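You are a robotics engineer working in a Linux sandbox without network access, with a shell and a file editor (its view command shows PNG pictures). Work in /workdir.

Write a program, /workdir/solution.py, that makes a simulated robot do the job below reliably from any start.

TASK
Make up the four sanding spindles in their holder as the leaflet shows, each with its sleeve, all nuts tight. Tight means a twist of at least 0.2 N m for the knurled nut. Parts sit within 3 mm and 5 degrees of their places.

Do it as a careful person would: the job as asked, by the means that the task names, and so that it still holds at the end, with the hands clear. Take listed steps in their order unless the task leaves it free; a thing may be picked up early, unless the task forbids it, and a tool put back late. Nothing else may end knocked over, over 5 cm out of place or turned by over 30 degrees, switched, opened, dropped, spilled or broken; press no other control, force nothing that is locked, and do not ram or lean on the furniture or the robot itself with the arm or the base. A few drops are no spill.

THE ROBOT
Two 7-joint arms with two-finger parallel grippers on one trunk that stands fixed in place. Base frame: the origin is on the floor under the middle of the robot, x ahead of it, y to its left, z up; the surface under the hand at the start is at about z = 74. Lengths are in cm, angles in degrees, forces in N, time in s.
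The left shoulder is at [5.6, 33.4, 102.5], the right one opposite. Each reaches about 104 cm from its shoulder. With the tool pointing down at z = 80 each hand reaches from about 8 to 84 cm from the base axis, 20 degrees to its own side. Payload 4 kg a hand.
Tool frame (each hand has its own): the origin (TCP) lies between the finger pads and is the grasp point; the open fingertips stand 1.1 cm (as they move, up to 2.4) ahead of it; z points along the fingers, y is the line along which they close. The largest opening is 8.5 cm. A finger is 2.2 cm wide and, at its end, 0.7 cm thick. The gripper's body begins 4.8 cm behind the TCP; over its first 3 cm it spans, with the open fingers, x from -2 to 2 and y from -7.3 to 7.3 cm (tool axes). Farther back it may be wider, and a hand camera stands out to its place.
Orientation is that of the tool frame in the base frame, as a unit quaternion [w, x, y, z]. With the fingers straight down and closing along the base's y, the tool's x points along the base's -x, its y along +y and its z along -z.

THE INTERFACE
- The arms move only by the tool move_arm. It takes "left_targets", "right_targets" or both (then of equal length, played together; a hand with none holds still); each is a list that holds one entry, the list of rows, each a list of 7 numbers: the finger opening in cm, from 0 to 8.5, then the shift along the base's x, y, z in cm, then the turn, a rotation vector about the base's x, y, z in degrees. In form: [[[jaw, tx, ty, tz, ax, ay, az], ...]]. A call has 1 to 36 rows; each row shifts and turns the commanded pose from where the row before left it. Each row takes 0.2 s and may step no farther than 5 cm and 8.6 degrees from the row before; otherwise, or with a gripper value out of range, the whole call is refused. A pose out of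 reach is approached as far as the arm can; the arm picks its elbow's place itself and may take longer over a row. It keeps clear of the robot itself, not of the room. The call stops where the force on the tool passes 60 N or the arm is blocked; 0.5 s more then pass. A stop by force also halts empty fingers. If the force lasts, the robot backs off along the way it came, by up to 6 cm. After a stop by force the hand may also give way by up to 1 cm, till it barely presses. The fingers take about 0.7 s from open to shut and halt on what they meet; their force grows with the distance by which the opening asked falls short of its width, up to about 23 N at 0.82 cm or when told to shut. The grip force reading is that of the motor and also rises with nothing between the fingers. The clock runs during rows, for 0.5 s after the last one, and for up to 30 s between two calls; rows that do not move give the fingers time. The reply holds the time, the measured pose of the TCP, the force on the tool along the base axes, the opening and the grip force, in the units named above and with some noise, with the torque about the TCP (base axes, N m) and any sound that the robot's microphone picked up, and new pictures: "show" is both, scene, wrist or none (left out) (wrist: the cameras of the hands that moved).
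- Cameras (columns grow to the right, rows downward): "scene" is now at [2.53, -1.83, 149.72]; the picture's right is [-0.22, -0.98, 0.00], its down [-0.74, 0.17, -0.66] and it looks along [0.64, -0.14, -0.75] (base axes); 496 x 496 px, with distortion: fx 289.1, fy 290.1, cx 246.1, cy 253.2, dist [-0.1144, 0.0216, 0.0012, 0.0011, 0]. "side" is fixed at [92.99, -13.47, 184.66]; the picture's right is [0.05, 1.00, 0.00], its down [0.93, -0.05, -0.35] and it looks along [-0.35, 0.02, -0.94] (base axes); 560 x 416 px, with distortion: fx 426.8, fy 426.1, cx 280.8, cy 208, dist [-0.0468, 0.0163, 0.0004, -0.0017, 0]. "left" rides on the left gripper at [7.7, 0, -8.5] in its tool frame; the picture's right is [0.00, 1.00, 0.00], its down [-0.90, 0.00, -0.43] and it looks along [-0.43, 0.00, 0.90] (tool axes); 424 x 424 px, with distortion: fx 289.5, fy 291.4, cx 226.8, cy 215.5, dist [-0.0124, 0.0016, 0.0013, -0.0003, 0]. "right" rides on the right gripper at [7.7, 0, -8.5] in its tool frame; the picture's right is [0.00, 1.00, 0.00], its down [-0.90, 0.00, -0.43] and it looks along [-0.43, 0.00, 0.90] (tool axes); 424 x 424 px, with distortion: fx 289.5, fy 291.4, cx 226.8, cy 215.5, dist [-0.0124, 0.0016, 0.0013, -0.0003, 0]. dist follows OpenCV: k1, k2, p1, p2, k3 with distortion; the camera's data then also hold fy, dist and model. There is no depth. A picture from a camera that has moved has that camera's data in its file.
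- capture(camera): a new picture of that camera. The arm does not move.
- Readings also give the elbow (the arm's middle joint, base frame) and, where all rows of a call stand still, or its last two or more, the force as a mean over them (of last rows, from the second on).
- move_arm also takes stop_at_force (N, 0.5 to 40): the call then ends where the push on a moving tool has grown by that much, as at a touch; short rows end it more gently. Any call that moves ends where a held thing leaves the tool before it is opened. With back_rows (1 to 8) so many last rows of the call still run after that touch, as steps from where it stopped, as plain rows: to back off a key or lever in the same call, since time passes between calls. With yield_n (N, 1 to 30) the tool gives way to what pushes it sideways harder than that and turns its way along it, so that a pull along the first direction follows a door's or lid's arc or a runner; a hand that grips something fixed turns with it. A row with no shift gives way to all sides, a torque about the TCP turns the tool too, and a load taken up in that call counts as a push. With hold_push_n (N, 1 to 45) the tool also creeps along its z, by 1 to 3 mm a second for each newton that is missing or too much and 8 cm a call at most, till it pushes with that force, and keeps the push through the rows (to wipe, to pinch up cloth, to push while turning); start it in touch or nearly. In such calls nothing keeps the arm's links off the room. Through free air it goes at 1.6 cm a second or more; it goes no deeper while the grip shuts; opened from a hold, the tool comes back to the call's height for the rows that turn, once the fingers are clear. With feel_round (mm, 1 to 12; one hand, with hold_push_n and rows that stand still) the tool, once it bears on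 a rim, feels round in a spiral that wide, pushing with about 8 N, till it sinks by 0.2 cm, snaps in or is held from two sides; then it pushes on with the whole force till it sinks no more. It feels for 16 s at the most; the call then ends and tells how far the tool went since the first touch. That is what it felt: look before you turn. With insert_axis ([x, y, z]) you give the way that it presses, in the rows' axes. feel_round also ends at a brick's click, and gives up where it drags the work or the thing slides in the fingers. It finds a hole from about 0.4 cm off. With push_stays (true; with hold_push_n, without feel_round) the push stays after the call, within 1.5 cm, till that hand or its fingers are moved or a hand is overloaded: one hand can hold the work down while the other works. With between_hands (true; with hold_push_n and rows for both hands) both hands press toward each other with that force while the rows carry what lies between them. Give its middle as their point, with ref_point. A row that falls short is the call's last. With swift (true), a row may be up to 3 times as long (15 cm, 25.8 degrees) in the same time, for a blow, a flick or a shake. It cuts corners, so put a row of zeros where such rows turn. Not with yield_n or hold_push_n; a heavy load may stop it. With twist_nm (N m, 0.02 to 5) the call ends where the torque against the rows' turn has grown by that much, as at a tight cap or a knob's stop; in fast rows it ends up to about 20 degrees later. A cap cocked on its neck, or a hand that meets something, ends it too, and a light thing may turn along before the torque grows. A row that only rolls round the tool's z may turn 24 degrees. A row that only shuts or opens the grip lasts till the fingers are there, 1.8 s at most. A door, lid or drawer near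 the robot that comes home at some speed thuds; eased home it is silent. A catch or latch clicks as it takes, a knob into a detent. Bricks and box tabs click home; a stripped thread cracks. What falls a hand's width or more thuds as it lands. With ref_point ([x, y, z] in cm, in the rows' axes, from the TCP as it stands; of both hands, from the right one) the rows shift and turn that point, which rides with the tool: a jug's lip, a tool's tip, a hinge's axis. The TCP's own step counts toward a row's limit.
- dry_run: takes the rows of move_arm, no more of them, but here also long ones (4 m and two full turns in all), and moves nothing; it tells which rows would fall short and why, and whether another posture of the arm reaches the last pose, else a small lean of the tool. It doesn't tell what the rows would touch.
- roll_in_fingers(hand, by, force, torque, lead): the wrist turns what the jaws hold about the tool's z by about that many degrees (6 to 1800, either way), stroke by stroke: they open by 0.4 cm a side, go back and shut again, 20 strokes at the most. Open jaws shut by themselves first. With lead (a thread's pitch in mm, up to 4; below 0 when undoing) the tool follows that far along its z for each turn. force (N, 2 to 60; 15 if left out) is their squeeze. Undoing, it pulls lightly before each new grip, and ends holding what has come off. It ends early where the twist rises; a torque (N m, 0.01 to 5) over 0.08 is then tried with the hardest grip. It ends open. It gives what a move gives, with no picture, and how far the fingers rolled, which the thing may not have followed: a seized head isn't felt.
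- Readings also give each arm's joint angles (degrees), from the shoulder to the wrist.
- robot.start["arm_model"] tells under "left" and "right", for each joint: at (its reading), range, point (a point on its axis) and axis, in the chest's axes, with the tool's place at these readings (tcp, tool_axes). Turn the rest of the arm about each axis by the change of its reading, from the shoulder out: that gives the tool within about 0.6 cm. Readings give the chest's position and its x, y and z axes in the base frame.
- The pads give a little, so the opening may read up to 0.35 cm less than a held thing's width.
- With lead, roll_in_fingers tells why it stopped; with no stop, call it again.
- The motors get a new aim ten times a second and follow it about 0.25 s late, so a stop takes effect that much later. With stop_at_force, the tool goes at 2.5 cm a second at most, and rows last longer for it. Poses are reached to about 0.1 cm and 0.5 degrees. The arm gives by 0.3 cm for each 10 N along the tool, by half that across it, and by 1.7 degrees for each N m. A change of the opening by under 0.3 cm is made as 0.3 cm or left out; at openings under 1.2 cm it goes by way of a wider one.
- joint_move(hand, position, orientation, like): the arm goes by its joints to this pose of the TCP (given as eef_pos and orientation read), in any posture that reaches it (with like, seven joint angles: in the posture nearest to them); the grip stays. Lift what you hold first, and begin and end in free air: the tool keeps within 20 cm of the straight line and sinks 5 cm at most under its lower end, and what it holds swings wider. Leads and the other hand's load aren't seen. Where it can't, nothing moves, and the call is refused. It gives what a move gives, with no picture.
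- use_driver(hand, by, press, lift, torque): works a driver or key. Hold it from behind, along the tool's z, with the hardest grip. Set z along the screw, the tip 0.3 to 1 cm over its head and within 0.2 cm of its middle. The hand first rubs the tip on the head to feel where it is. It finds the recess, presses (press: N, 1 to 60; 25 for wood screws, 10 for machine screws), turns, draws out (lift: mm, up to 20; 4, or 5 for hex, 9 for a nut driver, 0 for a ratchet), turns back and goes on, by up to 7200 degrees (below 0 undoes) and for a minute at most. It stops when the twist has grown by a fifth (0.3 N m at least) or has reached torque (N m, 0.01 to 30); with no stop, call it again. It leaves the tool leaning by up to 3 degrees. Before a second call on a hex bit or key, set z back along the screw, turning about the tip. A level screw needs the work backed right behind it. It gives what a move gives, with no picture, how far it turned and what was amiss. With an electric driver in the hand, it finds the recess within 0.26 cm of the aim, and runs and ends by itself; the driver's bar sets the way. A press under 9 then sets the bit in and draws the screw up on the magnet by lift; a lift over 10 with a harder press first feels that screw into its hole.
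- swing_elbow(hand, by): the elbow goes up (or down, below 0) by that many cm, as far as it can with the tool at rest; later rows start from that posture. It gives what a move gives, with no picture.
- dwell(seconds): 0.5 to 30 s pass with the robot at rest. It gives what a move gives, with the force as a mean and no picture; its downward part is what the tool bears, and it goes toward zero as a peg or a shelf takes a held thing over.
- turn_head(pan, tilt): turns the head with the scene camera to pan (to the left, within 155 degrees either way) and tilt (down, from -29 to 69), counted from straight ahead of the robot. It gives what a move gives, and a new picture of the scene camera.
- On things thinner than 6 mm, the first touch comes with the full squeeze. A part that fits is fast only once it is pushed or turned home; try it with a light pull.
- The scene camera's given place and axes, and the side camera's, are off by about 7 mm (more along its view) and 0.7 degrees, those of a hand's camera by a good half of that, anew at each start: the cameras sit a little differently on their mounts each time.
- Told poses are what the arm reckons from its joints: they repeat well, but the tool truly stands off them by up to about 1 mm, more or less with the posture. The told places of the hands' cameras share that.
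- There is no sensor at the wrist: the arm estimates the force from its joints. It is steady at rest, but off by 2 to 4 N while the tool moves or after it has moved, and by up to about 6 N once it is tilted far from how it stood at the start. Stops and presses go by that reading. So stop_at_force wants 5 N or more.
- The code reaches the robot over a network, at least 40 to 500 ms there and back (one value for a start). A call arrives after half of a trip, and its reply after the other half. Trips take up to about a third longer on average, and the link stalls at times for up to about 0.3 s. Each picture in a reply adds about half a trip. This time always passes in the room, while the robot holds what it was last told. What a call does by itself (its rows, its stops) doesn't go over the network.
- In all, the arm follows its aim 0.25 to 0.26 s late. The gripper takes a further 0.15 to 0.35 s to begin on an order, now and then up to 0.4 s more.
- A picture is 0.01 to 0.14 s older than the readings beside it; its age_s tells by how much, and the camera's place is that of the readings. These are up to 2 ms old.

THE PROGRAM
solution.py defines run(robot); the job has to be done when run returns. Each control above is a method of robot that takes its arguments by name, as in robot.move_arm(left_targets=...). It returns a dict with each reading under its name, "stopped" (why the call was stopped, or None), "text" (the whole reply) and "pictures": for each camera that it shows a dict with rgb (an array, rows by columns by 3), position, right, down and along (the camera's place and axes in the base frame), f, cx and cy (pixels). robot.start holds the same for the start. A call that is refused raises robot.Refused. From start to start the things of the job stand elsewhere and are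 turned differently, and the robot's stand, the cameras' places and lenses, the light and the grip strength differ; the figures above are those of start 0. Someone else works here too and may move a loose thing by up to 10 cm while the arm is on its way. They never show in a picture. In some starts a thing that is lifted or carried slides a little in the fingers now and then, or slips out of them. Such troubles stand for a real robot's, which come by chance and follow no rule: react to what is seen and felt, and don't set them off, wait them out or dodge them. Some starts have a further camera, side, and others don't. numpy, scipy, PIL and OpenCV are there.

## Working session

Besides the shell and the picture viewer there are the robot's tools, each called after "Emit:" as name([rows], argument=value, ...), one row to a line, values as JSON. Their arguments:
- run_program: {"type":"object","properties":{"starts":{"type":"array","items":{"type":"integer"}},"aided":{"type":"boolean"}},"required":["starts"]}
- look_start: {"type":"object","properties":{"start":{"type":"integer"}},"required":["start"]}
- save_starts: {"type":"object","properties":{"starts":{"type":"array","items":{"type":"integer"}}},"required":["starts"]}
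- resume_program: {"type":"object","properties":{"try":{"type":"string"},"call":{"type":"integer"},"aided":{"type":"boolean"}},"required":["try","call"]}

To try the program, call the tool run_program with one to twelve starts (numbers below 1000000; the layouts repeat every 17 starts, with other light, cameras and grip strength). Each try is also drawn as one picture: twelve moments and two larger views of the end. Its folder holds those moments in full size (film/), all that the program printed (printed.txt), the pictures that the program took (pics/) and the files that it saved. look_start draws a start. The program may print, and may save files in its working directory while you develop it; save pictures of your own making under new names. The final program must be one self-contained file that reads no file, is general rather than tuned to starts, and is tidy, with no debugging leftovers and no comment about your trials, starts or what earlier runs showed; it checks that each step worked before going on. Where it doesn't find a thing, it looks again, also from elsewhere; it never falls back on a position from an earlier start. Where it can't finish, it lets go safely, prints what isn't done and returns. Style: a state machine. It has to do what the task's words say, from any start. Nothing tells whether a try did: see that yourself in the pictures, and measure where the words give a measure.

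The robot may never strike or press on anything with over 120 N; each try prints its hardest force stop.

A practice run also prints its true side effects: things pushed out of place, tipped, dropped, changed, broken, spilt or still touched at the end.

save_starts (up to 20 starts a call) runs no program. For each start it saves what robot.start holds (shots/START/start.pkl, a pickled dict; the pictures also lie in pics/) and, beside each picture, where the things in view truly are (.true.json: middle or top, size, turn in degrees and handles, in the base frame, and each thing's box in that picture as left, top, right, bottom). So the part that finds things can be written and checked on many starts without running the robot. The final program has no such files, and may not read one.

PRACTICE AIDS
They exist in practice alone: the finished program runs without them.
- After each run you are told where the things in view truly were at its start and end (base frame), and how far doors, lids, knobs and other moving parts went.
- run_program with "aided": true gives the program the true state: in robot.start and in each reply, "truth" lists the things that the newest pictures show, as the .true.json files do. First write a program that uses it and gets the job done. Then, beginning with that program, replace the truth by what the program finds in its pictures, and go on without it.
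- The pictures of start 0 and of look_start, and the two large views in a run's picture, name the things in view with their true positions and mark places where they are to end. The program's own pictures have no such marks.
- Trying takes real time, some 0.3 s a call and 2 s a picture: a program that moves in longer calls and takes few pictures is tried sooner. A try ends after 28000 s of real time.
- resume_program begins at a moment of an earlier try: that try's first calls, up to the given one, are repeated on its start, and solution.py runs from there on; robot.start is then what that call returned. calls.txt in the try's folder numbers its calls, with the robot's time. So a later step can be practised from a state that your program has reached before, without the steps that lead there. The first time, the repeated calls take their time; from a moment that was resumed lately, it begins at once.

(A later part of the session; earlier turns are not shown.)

```bash
cd /workdir; cat src/p0_model.py src/p1_view.py
```

```text
"""Make up the four sanding spindles: drums, sleeves, washers, then the nuts.

Lengths are in cm and angles in degrees, in the robot's base frame unless said otherwise.
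"""
import functools
import itertools
import math
from dataclasses import dataclass, field, replace
from enum import Enum, auto

import cv2
import numpy as np
from scipy.ndimage import gaussian_filter1d, map_coordinates, maximum_filter
from scipy.optimize import least_squares
from scipy.spatial.transform import Rotation

UP = np.array([0.0, 0.0, 1.0])


def turn(axis, degrees):
    return Rotation.from_euler(axis, degrees, degrees=True).as_matrix()


def heading(degrees):
    return np.array([math.cos(math.radians(degrees)), math.sin(math.radians(degrees)), 0.0])


def bearing(vector):
    return math.degrees(math.atan2(vector[1], vector[0]))


def apart(a, b):
    """Level distance between points."""
    return np.linalg.norm(np.asarray(a)[..., :2] - np.asarray(b)[..., :2], axis=-1)


def corners(xs, ys, zs):
    return np.array([[x, y, z] for x in xs for y in ys for z in zs], float)


# ---------------------------------------------------------------- the things of the job

@dataclass(frozen=True)
class Kind:
    family: str
    size: str
    radius: float
    height: float

    def __str__(self):
        return f"{self.size} {self.family}".strip()

    @property
    def profile(self):
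        """(radius, height) of the circles whose hull is the outer shape; of a nut, that of its blue knurl."""
        r, h = self.radius, self.height
        if self.family == "drum":
            return (r - 0.15, 0.0), (r, 0.15), (r, h - 0.15), (r - 0.15, h)
        return (r, COLLAR if self.family == "nut" else 0.0), (r, h)


SIZES = ("thin", "small", "medium", "large")
DRUMS = [Kind("drum", s, r, 5.0) for s, r in zip(SIZES[1:], (1.25, 1.9, 2.5))]
SLEEVES = [Kind("sleeve", s, r, 5.0) for s, r in zip(SIZES, (0.81, 1.45, 2.1, 2.7))]
WASHERS = [Kind("washer", s, r, 0.3) for s, r in zip(SIZES[1:], (1.2, 1.85, 2.45))]
NUT = Kind("nut", "", 1.35, 1.5)
COLLAR = 0.5            # height of the brass collar under a nut's knurl
FAMILIES = {"drum": DRUMS, "sleeve": SLEEVES, "washer": WASHERS, "nut": [NUT]}

# The holder, along its length from the thin spindle; heights are above the table.
SPINDLE_AT = np.array([0.0, 7.0, 15.0, 23.78])
FLANGE_RADII = np.array([1.0, 1.65, 2.3, 2.9])
HOLDER_ENDS, HOLDER_HALF_WIDTH = (-3.7, 28.3), 4.25
HOLDER_TOP, FLANGE_TOP, DRUM_TOP, SPINDLE_TIP = 2.8, 3.2, 8.2, 9.6
THREAD_RUN = 0.82       # from where a nut meets the thread to its seat
STAND_BOARD, STAND_SEAT = 1.0, 2.2
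LEAFLET_HALF_WIDTH, LEAFLET_HEIGHT, LEAFLET_DEPTH, LEAFLET_LEAN = 21.0, 26.5, 20.0, 26.0


@dataclass(eq=False)
class Solid:
    """A round thing of some kind: the middle of its foot, and its axis from foot to top."""
    kind: Kind
    foot: np.ndarray
    axis: np.ndarray = field(default_factory=UP.copy)
    propped: bool = False       # it leans on something or lies on top of it
    grown: float = 0.0          # by how much its radius appears larger than the kind's
    support: float = 0.0        # share of its visible outline that a picture confirmed
    visible: float = 0.0        # share of its outline that was visible

    @property
    def middle(self):
        return self.foot + self.axis * self.kind.height / 2

    @property
    def tilt(self):
        return math.degrees(math.acos(np.clip(self.axis[2], -1, 1)))

    @property
    def lying(self):
        return 45 < self.tilt < 135

    @property
    def upright(self):
        return self.tilt <= 45

    @property
    def slope(self):
        """The sine of its tilt."""
        return math.hypot(*self.axis[:2])

    @property
    def half_height(self):
        """How high its middle is over its lowest point."""
        return self.kind.radius * self.slope + self.kind.height / 2 * abs(self.axis[2])

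    @property
    def bottom(self):
        return self.middle - self.half_height * UP

    def width(self, line):
        """How wide it is between jaws that close along this line."""
        return self.kind.height if abs(self.axis @ line) > 0.7 else 2 * self.kind.radius

    def moved(self, origin, axes):
        return replace(self, foot=origin + axes @ self.foot, axis=axes @ self.axis)

    def gap(self, points):
        """How far the points are from it, or from the column under it if it stands."""
        arm = points - self.middle
        radius, half = self.kind.radius, self.kind.height / 2
        if self.slope < 0.1:
            return np.maximum(np.hypot(arm[:, 0], arm[:, 1]) - radius, arm[:, 2] - half)
        return np.maximum(np.linalg.norm(np.cross(arm, self.axis), axis=1) - radius, np.abs(arm @ self.axis) - half)

    def points(self, margin=0.0, count=48):
        u = np.cross(self.axis, [0.6, 0.64, 0.48])
        u /= np.linalg.norm(u)
        angle = np.arange(count)[:, None] * 2 * np.pi / count
        ring = np.cos(angle) * u + np.sin(angle) * np.cross(self.axis, u)
        return np.concatenate([self.foot + h * self.axis + (r + self.grown + margin) * ring
                               for r, h in self.kind.profile])


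def centred(kind, middle, axis, **more):
    return Solid(kind, middle - axis * kind.height / 2, axis, **more)


def resting(kind, spot, axis):
    """A part at rest on a spot: upright, lying or upside down, as the axis suggests. Only a nut has a top."""
    if abs(axis[2]) < 0.7 and kind.family != "washer":
        return centred(kind, spot + kind.radius * UP, heading(bearing(axis)))
    return Solid(kind, spot + kind.height * UP, -UP) if kind is NUT and axis[2] < 0 else Solid(kind, spot)


# ---------------------------------------------------------------- the hand

OPEN = 8.5
CAMERA_AT = np.array([7.7, 0.0, -8.5])
CAMERA_AXES = turn("xyz", [-25.5, 0, 90])
UPPER_ARM, FOREARM, WRIST_BEHIND = 42.05, 31.45, 30.95
PAD_HALF_WIDTH, PAD_THICKNESS, PAD_LENGTH = 1.1, 0.75, 3.75


def fingertip(opening):
    """How far the fingertips stand ahead of the TCP: the fingers swing on 5.72 cm links."""
    return math.sqrt(5.72 ** 2 - (opening / 2 - 0.57) ** 2) - 3.28


def attitude(yaw, lean):
    """Tool axes: pointing down, leaning towards the camera's side, then turned about the vertical."""
    return turn("z", yaw) @ np.diag([-1.0, 1.0, -1.0]) @ turn("y", lean)


def finger_blocks(opening):
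    """Convex blocks that enclose pads and linkages, in the tool frame."""
    inner, tip = opening / 2, fingertip(opening)
    blocks = []
    for side in (-1, 1):
        pad = corners((-1.1, 1.1), (inner, inner + PAD_THICKNESS), (tip - PAD_LENGTH, tip))
        back = corners((-0.8, 0.8), (inner + 0.3, inner + 1.4), (tip - 4.5, tip - 0.6))
        links = np.r_[corners((-1.3, 1.3), (inner + 0.1, inner + 1.6), (tip - 3.9,)),
                      corners((-1.5, 1.5), (inner + 0.1, inner + 3.2), (tip - 4.8,)),
                      corners((-2.0, 2.0), (min(inner, 1.5), 7.3), (-6.5,))]
        blocks += [block * [1, side, 1] for block in (pad, back, links)]
    return blocks


@functools.lru_cache
def hand_points(opening):
    """Points all over the fingers, the body, the camera and the wrist, in the tool frame."""
    blocks = finger_blocks(opening) + [corners((2, 10.8), (-2.5, 2.5), (-12.5, -7.0)),
                                       corners((-4.5, 4.5), (-4.5, 4.5), (-20, -7.8)),
                                       corners((-6, 6), (-6, 6), (-37, -20))]
    shares = np.linspace(0, 1, 5)[:, None, None, None]
    points = np.concatenate([(b[:, None] * shares + b[None] * (1 - shares)).reshape(-1, 3) for b in blocks])
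    return np.unique(points.round(1), axis=0)
# ---------------------------------------------------------------- pictures

class View:
    """A picture of a hand camera.

    `mount` is that camera's shift and turn off its told place, `tones` are the table's in its earlier pictures.
    """

    def __init__(self, picture, tcp, opening, mount, tones=()):
        self.rgb = np.asarray(picture["rgb"], np.float32)
        self.tcp, self.opening, self.mount = np.array(tcp, float), opening, mount
        u, _, vt = np.linalg.svd(np.column_stack([picture[k] for k in ("right", "down", "along")]))
        self.tool = u @ vt @ CAMERA_AXES.T
        self.focus = np.array([picture["f"], picture.get("fy", picture["f"])])
        self.centre = np.array([picture["cx"], picture["cy"]])
        self.dist = np.array(picture.get("dist", np.zeros(5)), float)
        self.place()
        self.fingers = self.cover([self.tcp + b @ self.tool.T for b in finger_blocks(opening)], 2)
        self._sort_colours(tones)

    def place(self, mount=None):
        mount = self.mount if mount is None else mount
        self.eye = self.tcp + self.tool @ (CAMERA_AT + CAMERA_AXES @ mount[:3])
        self.axes = self.tool @ CAMERA_AXES @ Rotation.from_rotvec(np.radians(mount[3:])).as_matrix()

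    def project(self, points):
        local = (np.asarray(points, float) - self.eye) @ self.axes
        flat = np.clip(local[..., :2] / np.maximum(local[..., 2:], 0.05), -2.5, 2.5)
        x, y = flat[..., 0], flat[..., 1]
        k1, k2, p1, p2, k3 = self.dist
        r2 = np.minimum(x * x + y * y, 1.5)
        gain = 1 + r2 * (k1 + r2 * (k2 + r2 * k3))
        bent = np.stack([x * gain + 2 * p1 * x * y + p2 * (r2 + 2 * x * x),
                         y * gain + 2 * p2 * x * y + p1 * (r2 + 2 * y * y)], -1)
        return bent * self.focus + self.centre

    def onto(self, pixels, z):
        """Where the rays through these pixels meet the level z; rays that are too flat are cut short."""
        matrix = np.array([[self.focus[0], 0, self.centre[0]], [0, self.focus[1], self.centre[1]], [0, 0, 1]])
        flat = cv2.undistortPoints(np.asarray(pixels, float).reshape(-1, 1, 2), matrix, self.dist)[:, 0]
        rays = np.c_[flat, np.ones(len(flat))] @ self.axes.T
        return self.eye + rays * (self.eye[2] - z) / np.maximum(-rays[:, 2:], 0.2)

    def cover(self, solids, margin=0):
        """Mask of the pixels that the hulls of these sets of points cover."""
        mask = np.zeros(self.rgb.shape[:2], np.uint8)
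        for points in solids:
            cv2.fillConvexPoly(mask, cv2.convexHull(np.int32(self.project(points).round())), 1)
        return grow(mask, margin)

    def sample(self, image, pixels, outside=0.0):
        return map_coordinates(np.asarray(image, np.float32), [pixels[..., 1], pixels[..., 0]], order=1, cval=outside)

    def lay_flat(self, images, grid):
        """The images as they fall on a level grid of points."""
        pixels = self.project(grid).astype(np.float32)
        return [cv2.remap(np.asarray(image, np.float32), pixels, None, cv2.INTER_LINEAR) for image in images]

    def _sort_colours(self, earlier):
        """Sorts the pixels by their colour relative to the table top, the commonest pale dull colour."""
        logs = np.log(cv2.GaussianBlur(self.rgb, (0, 0), 0.8) + 4)
        tones = np.dstack([logs[..., 0] - logs[..., 1], logs[..., 2] - logs[..., 1], logs.mean(2)])
        some = tones[~self.fingers][::7]
        some = some[some[:, 2] > np.median(some[:, 2]) - 0.5]
        votes, reds, blues = np.histogram2d(some[:, 0], some[:, 1], bins=40, range=[[-0.2, 0.3], [-0.4, 0.1]])
        i, j = np.unravel_index(cv2.GaussianBlur(votes, (0, 0), 1.5).argmax(), votes.shape)
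        near = np.hypot(some[:, 0] - reds[i], some[:, 1] - blues[j]) < 0.06
        self.tone = np.median(some[near], axis=0)
        if len(earlier) > 2 and np.abs(self.tone - np.median(earlier, axis=0))[:2].max() > 0.05:
            self.tone = np.median(earlier, axis=0)
        red, blue, light = np.moveaxis(tones - self.tone, 2, 0)
        self.warmth = red - blue
        self.blue = self.warmth < -0.6
        self.red = (red + 0.8 * blue > 0.08) & (red > 0.07)
        self.dark = (light < -0.8) & ~self.blue
        self.brass = (blue + 1.2 * red < -0.17) & (red > 0) & ~self.dark
        plain = ~(self.blue | self.dark | self.brass | (red + 0.8 * blue > 0.2))
        self.wood = plain & (self.warmth > 0.22) & (red > 0.08)
        self.pale = plain & (blue - 0.5 * red > 0.075)
        self.paper = self.pale & (light > 0.05)
        self.table = plain & (np.abs(red) < 0.08) & (np.abs(blue + 0.02) < 0.09)

    def colour_of(self, family):
        return {"drum": self.dark & ~self.red, "sleeve": self.red, "washer": self.pale,
                "nut": self.blue | self.dark & (self.warmth < -0.25)}[family]

    @functools.lru_cache(8)
    def contrast(self, family):
        """Images of which one at least rises from a part of this family to its surroundings."""
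        red, green, blue = np.moveaxis(self.rgb, 2, 0)
        if family == "drum":
            return [green]
        if family == "sleeve":
            return [2.25 * green - red - blue]
        if family == "nut":
            ratio = 60 * np.log((red + 10) / (blue + 10))     # cut off, so that a wall in shade counts like the top
            return [np.maximum(ratio - np.median(ratio[self.table]), -27)]
        return [3 * (red - blue), -0.4 * green] if family == "washer" else [3 * (red - blue)]


def grow(mask, margin):
    mask = np.asarray(mask, np.uint8)
    if margin:
        mask = cv2.dilate(mask, cv2.getStructuringElement(cv2.MORPH_ELLIPSE, (2 * margin + 1,) * 2))
    return mask.astype(bool)


def level_grid(low, high, cell, z):
    xs, ys = (np.arange(a, b, cell) for a, b in zip(low, high))
    return np.stack(np.meshgrid(xs, ys, [z], indexing="ij"), -1)[:, :, 0]


def outline(view, points, count=80):
    """Spots along the outline of a convex solid, their pixels, and the outward normals there."""
    pixels = view.project(points)
    hull = cv2.convexHull(pixels.astype(np.float32), returnPoints=False)[:, 0]
    hull = np.append(hull, hull[0])
    run = np.r_[0, np.cumsum(np.linalg.norm(np.diff(pixels[hull], axis=0), axis=1))]
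    stops = np.linspace(0, run[-1], count, endpoint=False)
    spots = np.column_stack([np.interp(stops, run, points[hull, k]) for k in range(3)])
    pixels = view.project(spots)
    normals = (np.roll(pixels, -1, 0) - np.roll(pixels, 1, 0))[:, ::-1] * [1, -1]
    normals /= np.linalg.norm(normals, axis=1, keepdims=True) + 1e-9
    return spots, pixels, normals * np.sign(((pixels - pixels.mean(0)) * normals).sum())


def find_edges(view, images, pixels, normals, reach):
    """Along each normal: how far out the steepest rise of the images lies, and how steep it is."""
    steps = np.arange(-reach - 2, reach + 2.01, 0.25)
    profiles = [view.sample(image, pixels[:, None] + steps[:, None] * normals[:, None]) for image in images]
    slope = 4 * gaussian_filter1d(profiles, 3, axis=2, order=1, mode="nearest").max(0)
    peak = slope[:, 8:-8].argmax(1) + 8
    before, at, after = (slope[np.arange(len(peak)), peak + k] for k in (-2, 0, 2))
    offset = steps[peak] + 0.5 * np.clip(0.5 * (before - after) / np.minimum(before - 2 * at + after, -1e-6), -1, 1)
    return offset, np.where((peak > 8) & (peak < len(steps) - 9), at, 0.0)


def in_sight(view, pixels, hidden, border=5):
    size = np.array(view.rgb.shape[1::-1])
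    return ((pixels > border) & (pixels < size - 1 - border)).all(-1) & (view.sample(hidden, pixels, 1) < 0.5)


def edge_terms(view, hidden, solid, reach, axes, hinges):
    """For spots along a solid's outline: whether they are in sight and have an edge near, how far out it lies,
    and how far they move out as the solid is shifted along the axes, tilted about the hinges or grown."""
    if solid.kind is NUT and not solid.upright:
        hidden = hidden | grow(view.brass, 1)
    spots, pixels, normals = outline(view, solid.points())
    seen = in_sight(view, pixels, hidden)
    offset, steepness = find_edges(view, view.contrast(solid.kind.family), pixels, normals, reach)
    arm = spots - solid.middle
    radial = arm - np.outer(arm @ solid.axis, solid.axis)
    radial /= np.linalg.norm(radial, axis=1, keepdims=True) + 1e-9
    motions = [*axes.T, np.cross(hinges[0], arm), np.cross(hinges[1], arm), radial]
    jacobian = np.column_stack([((view.project(spots + 1e-3 * m) - pixels) * normals).sum(1) * 1e3 for m in motions])
    return seen, seen & (steepness > 3), offset, jacobian


def fit_solid(view, solid, hidden, slack, reach=(4, 3, 2), yaw=0.0, also=()):
    """Moves a solid until its outline lies on edges of the picture, and `also` of others (view, hidden).

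    `slack` tells how far x, y, z, the tilts about x and y, and the radius may be off at the outset;
    x points along `yaw`. With x along a lying solid, the first tilt is its turn on the table.
    """
    slack = np.array(slack, float) * [1, 1, 1, math.radians(1), math.radians(1), 1]
    axes = turn("z", yaw)
    hinges = np.array([np.cross(axes[:, 1], solid.axis), axes[:, 1]])
    change, fitted = np.zeros(6), solid
    for width in reach:
        terms = [edge_terms(*sight, fitted, width, axes, hinges) for sight in [(view, hidden), *also]]
        seen, found, offset, jacobian = map(np.array, zip(*terms))
        if found.sum(1).min() < 8:
            return replace(solid, support=0.0, visible=seen.mean(1).min())
        jacobian = jacobian * slack
        wanted, rest = offset + jacobian @ change, offset
        for spread in np.geomspace(width, 0.6, 8):
            weighted = (jacobian * (found / (1 + (rest / spread) ** 2) ** 2)[..., None]).reshape(-1, 6).T
            change = np.linalg.solve(weighted @ jacobian.reshape(-1, 6) + np.eye(6), weighted @ wanted.ravel())
            rest = wanted - jacobian @ change
        moved = change * slack
        axis = Rotation.from_rotvec(moved[3:5] @ hinges).apply(solid.axis)
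        fitted = centred(solid.kind, solid.middle + axes @ moved[:3], axis, propped=solid.propped,
                         grown=solid.grown + moved[5], visible=seen.mean(1).min(),
                         support=((found & (np.abs(rest) < 1.2)).sum(1) / seen.sum(1)).min())
    return fitted
```

```bash
cd /workdir; cat src/p2_find.py
```

```text
# ---------------------------------------------------------------- finding things in pictures

MAP_LOW, MAP_HIGH = np.array([15.0, -100.0]), np.array([110.0, 60.0])


@dataclass
class Frame:
    """A place on the table and a direction: `origin` lies on the table top, x points along `yaw`."""
    origin: np.ndarray
    yaw: float

    def to_base(self, points):
        return self.origin + np.asarray(points, float) @ turn("z", self.yaw).T

    def from_base(self, points):
        return (np.asarray(points, float) - self.origin) @ turn("z", self.yaw)


def match_pattern(views, masks, z, pattern, size, widest_turn):
    """Best place and turn of a level pattern at height z in the views, with its score of up to 1.

    `masks(view)` gives boolean images; `pattern(u, v)` gives as many images of weights.
    """
    cell = 0.33
    grid = level_grid(MAP_LOW, MAP_HIGH, cell, z)
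    flats = np.array([view.lay_flat([~view.fingers, *(m & ~view.fingers for m in masks(view))], grid)
                      for view in views]).sum(0)
    half = int(size / cell)
    layers = [np.pad(layer / np.maximum(flats[0], 1), half) for layer in flats[1:]]
    offsets = np.mgrid[-half:half + 1, -half:half + 1] * cell

    def attempt(yaw):
        c, s, _ = heading(yaw)
        weights = pattern(c * offsets[0] + s * offsets[1], c * offsets[1] - s * offsets[0])
        score = sum(cv2.matchTemplate(layer, np.float32(w), cv2.TM_CCORR) for layer, w in zip(layers, weights))
        best = np.unravel_index(score.argmax(), score.shape)
        return score[best] / sum(w[w > 0].sum() for w in weights), yaw, best

    _, rough, _ = max(attempt(yaw) for yaw in range(-widest_turn, widest_turn, 5))
    score, yaw, best = max(attempt(yaw) for yaw in np.arange(rough - 3, rough + 3.1, 0.5))
    return Frame(grid[best].copy(), yaw), score


def find_holder(views, table):
    """The holder's frame: the origin lies under the thin spindle, x points to the large one."""
    middle = sum(HOLDER_ENDS) / 2

    def pattern(u, v):
        u = u + middle
        gap = np.min([np.hypot(u - at, v) - r for at, r in zip(SPINDLE_AT, FLANGE_RADII)], axis=0)
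        block = (u > HOLDER_ENDS[0]) & (u < HOLDER_ENDS[1]) & (np.abs(v) < HOLDER_HALF_WIDTH)
        return [(block & (gap > 0)) - 2.0 * (gap < 0), 3.0 * (gap < 0) - 1.0 * (gap > 0) * (np.abs(v) < 5)]

    frame, score = match_pattern(views, lambda view: (view.wood, view.pale), table + FLANGE_TOP, pattern, 17, 180)
    return Frame(frame.to_base([-middle, 0, -FLANGE_TOP]), frame.yaw) if score > 0.55 else None


def find_leaflet(views, table):
    """The leaflet's frame: the origin is the middle of its front edge, x points to its back."""
    def pattern(u, v):
        span = np.abs(v) < LEAFLET_HALF_WIDTH
        edge = span & (u > 0) & (u < 1.5)
        before = (u > -1.5) & (u < 0) & span
        beside = (u > -1.5) & (u < 1.0) & ~span & (np.abs(v) < LEAFLET_HALF_WIDTH + 3)
        return [1.0 * edge + 0.1 * (span & (u > 1.5) & (u < 8)) - before - beside, 0.3 * (before | beside)]

    frame, score = match_pattern(views, lambda view: (view.paper, view.table), table, pattern, 25, 50)
    return frame if score > 0.4 else None


def blobs(view, family, hidden):
    """Contours of the patches that have the colour of this family."""
    if family == "drum":
        mask = view.dark & ~grow(view.red, 1)
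    elif family == "sleeve":
        mask = cv2.morphologyEx(np.uint8(view.red), cv2.MORPH_CLOSE, np.ones((3, 3))) > 0
    elif family == "nut":
        mask = view.blue | grow(view.brass, 2)
    else:
        mask = view.pale & ~grow(view.blue, 3)
    contours, _ = cv2.findContours(np.uint8(mask & ~hidden), cv2.RETR_EXTERNAL, cv2.CHAIN_APPROX_NONE)
    contours = [c for c in contours if len(c) > 16]
    if family == "sleeve":      # the thin far rim may show with gaps
        contours += [cv2.convexHull(c) for c in contours]
    return [c[:, 0] for c in contours]


def inscribed(view, contour, low, high):
    """Feet and radii of the widest upright cylinders between two levels that fit inside a contour."""
    cell = 0.08
    shapes = [view.onto(contour, z)[:, :2] for z in (low, high)]
    start = shapes[0].min(0) - 2 * cell
    size = np.int32((shapes[0].max(0) - start) / cell) + 3
    if size.max() * cell > 45 or apart(start, view.eye) > 2 * (view.eye[2] - low):
        return []
    room = np.inf
    for shape in shapes:
        pad = 50
        canvas = np.zeros(size + 2 * pad, np.uint8)
        cv2.fillPoly(canvas, [np.int32(((shape - start) / cell + pad).round())[:, ::-1]], 1)
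        room = np.minimum(room, cv2.distanceTransform(canvas, cv2.DIST_L2, 5)[pad:-pad, pad:-pad] * cell)
    room = cv2.GaussianBlur(room, (0, 0), 1)
    found = []
    for peak in sorted(np.argwhere((room > 0.45) & (room < 3.3) & (room == maximum_filter(room, 19))), key=lambda p: -room[tuple(p)]):
        foot = np.r_[start + peak * cell, low]
        if all(apart(foot, other) > radius for other, radius in found):
            found.append((foot, room[tuple(peak)]))
    return found


def own_colour(view, solid, hidden):
    """The share of the pixels just inside the visible outline that have this part's colour."""
    _, pixels, normals = outline(view, solid.points())
    inside = (pixels - 1.75 * normals)[in_sight(view, pixels, hidden)]
    return view.sample(view.colour_of(solid.kind.family), inside).mean() if len(inside) else 0.0


def colour_fits(view, solid, hidden):
    """Whether the pixels just inside the outline look like this part, and those outside like the bench."""
    _, pixels, normals = outline(view, solid.points())
    seen = in_sight(view, pixels, hidden)
    outside = np.r_[(pixels + 5 * normals)[seen], (pixels + 12 * normals)[seen]]
    least = 0.3 if solid.kind is NUT and not solid.upright else 0.6     # blue blurs away next to brass
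    return (seen.sum() >= 8 and own_colour(view, solid, hidden) > least
            and view.sample(view.table | view.wood, outside).mean() > 0.33)


def on_stand(view, washer, hidden):
    """Whether the stand's peg shows in the washer's bore; from afar, whether the stand shows around it."""
    if np.linalg.norm(view.eye - washer.foot) > 30:
        return view.sample(view.wood & ~hidden, view.project(washer.points(1.2))).mean() > 0.1
    bore = view.project(replace(washer, grown=0.2 - washer.kind.radius).points(count=8))
    return np.percentile(view.sample(view.warmth, bore), 75) > 0.12


def collar_shows(view, nut):
    """The share of brass where the nut's collar should be."""
    collar = view.cover([replace(nut, kind=Kind("collar", "", 0.85, COLLAR)).points()])
    return (view.brass & collar).sum() / (collar.sum() + 1)


def find_upright(view, table, hidden):
    """The parts that stand upright in a picture, on the table or (washers) on their stand."""
    found = []
    for family, seat in (("drum", 0), ("sleeve", 0), ("nut", 0), ("washer", 0), ("washer", STAND_SEAT)):
        kinds, z = FAMILIES[family], table + seat
        collar = COLLAR if family == "nut" else 0.0
        for contour in blobs(view, family, hidden):
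            for foot, radius in inscribed(view, contour, z + collar, z + kinds[0].height):
                solid = nearest_size(Solid(kinds[0], foot - collar * UP), radius)
                if abs(solid.grown) > 0.6:
                    continue
                solid = fit_solid(view, solid, hidden, (0.5, 0.5, 0, 0, 0, 0.5))
                solid = nearest_size(solid, solid.kind.radius + solid.grown)
                if (abs(solid.grown) < 0.22 and solid.support > 0.65 and solid.visible > 0.55
                        and colour_fits(view, solid, hidden)
                        and (family != "washer" or on_stand(view, solid, hidden) == (seat > 0))
                        and (family != "nut" or collar_shows(view, resting(NUT, solid.foot, -UP)) < 0.2)):
                    found.append(solid)
    return distinct(found)


def overlap(one, other):
    return apart(one.middle, other.middle) < 0.8 * (one.kind.radius + other.kind.radius)


def distinct(parts):
    """Of parts that are readings of one and the same thing, the best supported."""
    kept = []
    for part in sorted(parts, key=lambda part: -part.support * part.visible ** 0.5 * part.kind.radius):
        if not any(overlap(part, other) for other in kept):
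            kept.append(part)
    return kept


def fit_at_rest(view, part, hidden, also=()):
    """Fits a part that keeps its height, and its tilt unless it leans on something."""
    leaning = 0.1 < part.slope < 0.999
    slack = (0.3, 0.3, 0.1, 4, 4, 0.05) if leaning else (0.3, 0.3, 0, 6 * part.lying, 0, 0.1)
    return fit_solid(view, replace(part, grown=0.0), hidden, slack, yaw=bearing(part.axis), also=also)


def find_fallen(view, kind, table, hidden):
    """The parts of this kind that lie on their sides on the table, and nuts that are upside down."""
    found, size = [], math.hypot(2 * kind.radius, kind.height)
    shifts = level_grid((-0.9, -0.9), (1, 1), 0.15, 0).reshape(-1, 3)
    axes = [heading(yaw) for yaw in range(0, 180, 15)]
    if kind is NUT:
        axes += [-axis for axis in axes + [UP]]

    def merit(part):
        """A nut's collar must show unless it points away from the camera."""
        if part.support < 0.75 or part.visible < 0.7 or abs(part.grown) > 0.13:
            return 0.0
        brass = collar_shows(view, part) if kind is NUT else 0.0
        sight = (view.eye - part.middle) / np.linalg.norm(view.eye - part.middle)
        return part.support + brass if kind is not NUT or brass > 0.08 or sight @ part.axis > 0.3 else 0.0

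    for contour in blobs(view, kind.family, hidden):
        (x, y), sides, _ = cv2.minAreaRect(np.float32(view.onto(contour, table + kind.radius)[:, :2]))
        spot = np.array([x, y, table])
        if (not 0.6 * size < math.hypot(*sides) < 2 * size or apart(spot, view.eye) > 1.5 * (view.eye[2] - table)
                or any(apart(spot, other.middle) < size / 2 for other in found)):
            continue
        fits = []
        for axis in axes:
            guess = resting(kind, spot, axis)
            fits.append(fit_at_rest(view, replace(guess, foot=guess.foot + best_shift(view, [guess], hidden, shifts)), hidden))
        best = max(fits, key=merit)
        if merit(best) and colour_fits(view, best, hidden):
            found.append(best)
    return found


def crossings(sight, other, kind, table):
    """The points at which blobs of this kind's colour and size in two pictures (view, hidden) can be one thing."""
    boxes = [[cv2.minAreaRect(contour) for contour in blobs(view, kind.family, hidden)] for view, hidden in (sight, other)]
    for (centre, sides, _), (other_centre, _, _) in itertools.product(*boxes):
        ray = np.linspace(sight[0].onto(centre, table)[0], sight[0].onto(centre, table + 12)[0], 120)
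        miss = np.linalg.norm(other[0].project(ray) - other_centre, axis=1)
        point = ray[miss.argmin()]
        pixel = (point - sight[0].eye) @ sight[0].axes[:, 2] / sight[0].focus[0]
        if miss.min() * pixel < 1.0 and 0.6 < max(sides) * pixel / max(2 * kind.radius, kind.height) < 1.7:
            yield point


def find_propped(sight, other, kind, holder):
    """Parts of this kind at any height and tilt, as two pictures (view, hidden) show them."""
    (view, hidden), table = sight, holder.origin[2]
    axes = [UP] + [turn("yz", [tilt, yaw]) @ UP for tilt in (30, 60, 90) for yaw in range(0, 180 if tilt == 90 else 360, 45)]

    def fit_freely(part):
        for reach in ((8, 6, 4), (3, 2)):
            part = fit_solid(view, part, hidden, (0.5, 0.5, 0.5, 15, 15, 0.04), reach, bearing(part.axis), [other])
        return part

    def merit(part):
        """Of two readings that the pictures bear out about as well, that of a part which rests flat is the likelier."""
        good = (part.support > 0.75 and part.visible > 0.55 and abs(part.grown) < 0.12 and part.bottom[2] > table - 0.4
                and min(own_colour(view, part, hidden), own_colour(other[0], part, other[1])) > 0.3)
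        return good * (part.support + 0.12 * (part.slope < 0.001 or part.slope > 0.999))

    found = []
    for point in crossings(sight, other, kind, table):
        free = max((fit_freely(centred(kind, point, axis, propped=True)) for axis in axes), key=merit)
        along, across, _ = holder.from_base(point)
        over_holder = HOLDER_ENDS[0] < along < HOLDER_ENDS[1] and abs(across) < HOLDER_HALF_WIDTH
        guesses = [replace(resting(kind, np.array([*free.middle[:2], table + level]), axis), propped=level > 0)
                   for level in ((HOLDER_TOP, DRUM_TOP) if over_holder else (0.0, STAND_BOARD, STAND_SEAT))
                   for axis in (free.axis, -free.axis, UP)]
        guesses = sorted(guesses, key=lambda guess: abs(guess.middle[2] - free.middle[2]))[:3]
        best = max([fit_at_rest(view, guess, hidden, [other]) for guess in guesses] + [free], key=merit)
        if merit(best):
            found.append(best)
    return distinct(found)


def agree(one, other):
    """Whether two readings of a part are much the same."""
    return (one.kind == other.kind and apart(one.middle, other.middle) < 1.5 and abs(one.axis @ other.axis) > 0.96
            and abs(one.middle[2] - other.middle[2]) < 0.6)


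def nearest_size(solid, radius):
    kind = min(FAMILIES[solid.kind.family], key=lambda k: abs(k.radius - radius))
    return replace(solid, kind=kind, grown=radius - kind.radius)


def flanges(holder):
    return [Solid(Kind("flange", size, radius, 0.0), holder.to_base([at, 0, FLANGE_TOP]))
            for size, radius, at in zip(SIZES, FLANGE_RADII, SPINDLE_AT)]


def best_shift(view, solids, hidden, shifts):
    """That one of the shifts which puts the solids' outlines on the strongest steps of contrast."""
    score = np.zeros(len(shifts))
    for solid in solids:
        spots, _, normals = outline(view, solid.points(), 40)
        pixels = view.project(spots + shifts[:, None])
        rise = np.max([view.sample(image, pixels + 2 * normals) - view.sample(image, pixels - 2 * normals)
                       for image in view.contrast(solid.kind.family)], axis=0)
        score += (np.clip(rise, -10, 40) * in_sight(view, pixels, hidden)).sum(1)
    return shifts[score.argmax()]


def sight_flanges(view, holder, hidden):
    """The pixels of the middles of those flanges that show well, by spindle."""
    expected = flanges(holder)
    shift = best_shift(view, expected, hidden, level_grid((-1.6, -1.6), (1.65, 1.65), 0.1, 0).reshape(-1, 3))
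    fits = [fit_solid(view, replace(f, foot=f.foot + shift), hidden, (0.3, 0.3, 0, 0, 0, 0.1), (4, 2, 2)) for f in expected]
    return {k: view.project(f.middle) for k, f in enumerate(fits) if f.visible > 0.8 and f.support > 0.6}


def calibrate(sightings, holder, height_slack):
    """Fits the holder's frame and the hand cameras' mounts to sightings (view, pixels of flanges).

    The mounts are corrected in place; each view may be a little off, as the arm's told pose is.
    """
    mounts = list({id(view.mount): view.mount for view, _ in sightings}.values())
    slack = np.r_[2, 2, height_slack, 3, np.tile([0.3, 0.3, 0.3, 0.35, 0.35, 0.35], len(mounts)),
                  np.full(3 * len(sightings), 0.04)]

    def unpack(x):
        x = x * slack
        split = 4 + 6 * len(mounts)
        return Frame(holder.origin + x[:3], holder.yaw + x[3]), x[4:split].reshape(-1, 6), x[split:].reshape(-1, 3)

    def misfit(x):
        frame, errors, shifts = unpack(x)
        middles = np.array([f.middle for f in flanges(frame)])
        off = []
        for (view, seen), shift in zip(sightings, shifts):
            view.place(next(e for e, mount in zip(errors, mounts) if mount is view.mount))
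            off.append((view.project(middles[list(seen)] + shift) - list(seen.values())).ravel() / 0.25)
        off = np.concatenate(off)
        return np.r_[off / (1 + (off / 2) ** 2) ** 0.25, x]

    frame, errors, _ = unpack(least_squares(misfit, np.zeros(len(slack))).x)
    for mount, error in zip(mounts, errors):
        mount[:] = error
    for view, _ in sightings:
        view.place()
    return frame


def track(view, part, hidden):
    """The part where a picture shows it close to its known place, else None."""
    fitted = fit_at_rest(view, part, hidden)
    good = fitted.support > 0.75 and fitted.visible > 0.55 and abs(fitted.grown) < 0.16
    return fitted if good and own_colour(view, fitted, hidden) > 0.25 else None


def has_gone(view, part, hidden):
    """Whether a picture shows the part's place without it."""
    seen = in_sight(view, outline(view, part.points())[1], hidden)
    return seen.mean() > 0.6 and own_colour(view, replace(part, grown=-0.15), hidden) < 0.2


def find_on_spindle(view, seat, rise, hidden):
    """The part, if it shows on its seat or up to `rise` above it."""
    shift = best_shift(view, [seat], hidden, np.arange(0, rise, 0.1)[:, None] * UP)
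    for foot, play, tilt in ((seat.foot, 0.06, 0), (seat.foot + shift, 0.2, 8)):
        part = fit_solid(view, replace(seat, foot=foot), hidden, (play, play, 0.3, tilt, tilt, 0.05))
        if part.support > 0.6 and own_colour(view, part, hidden) > 0.5:
            return part
    return None
```

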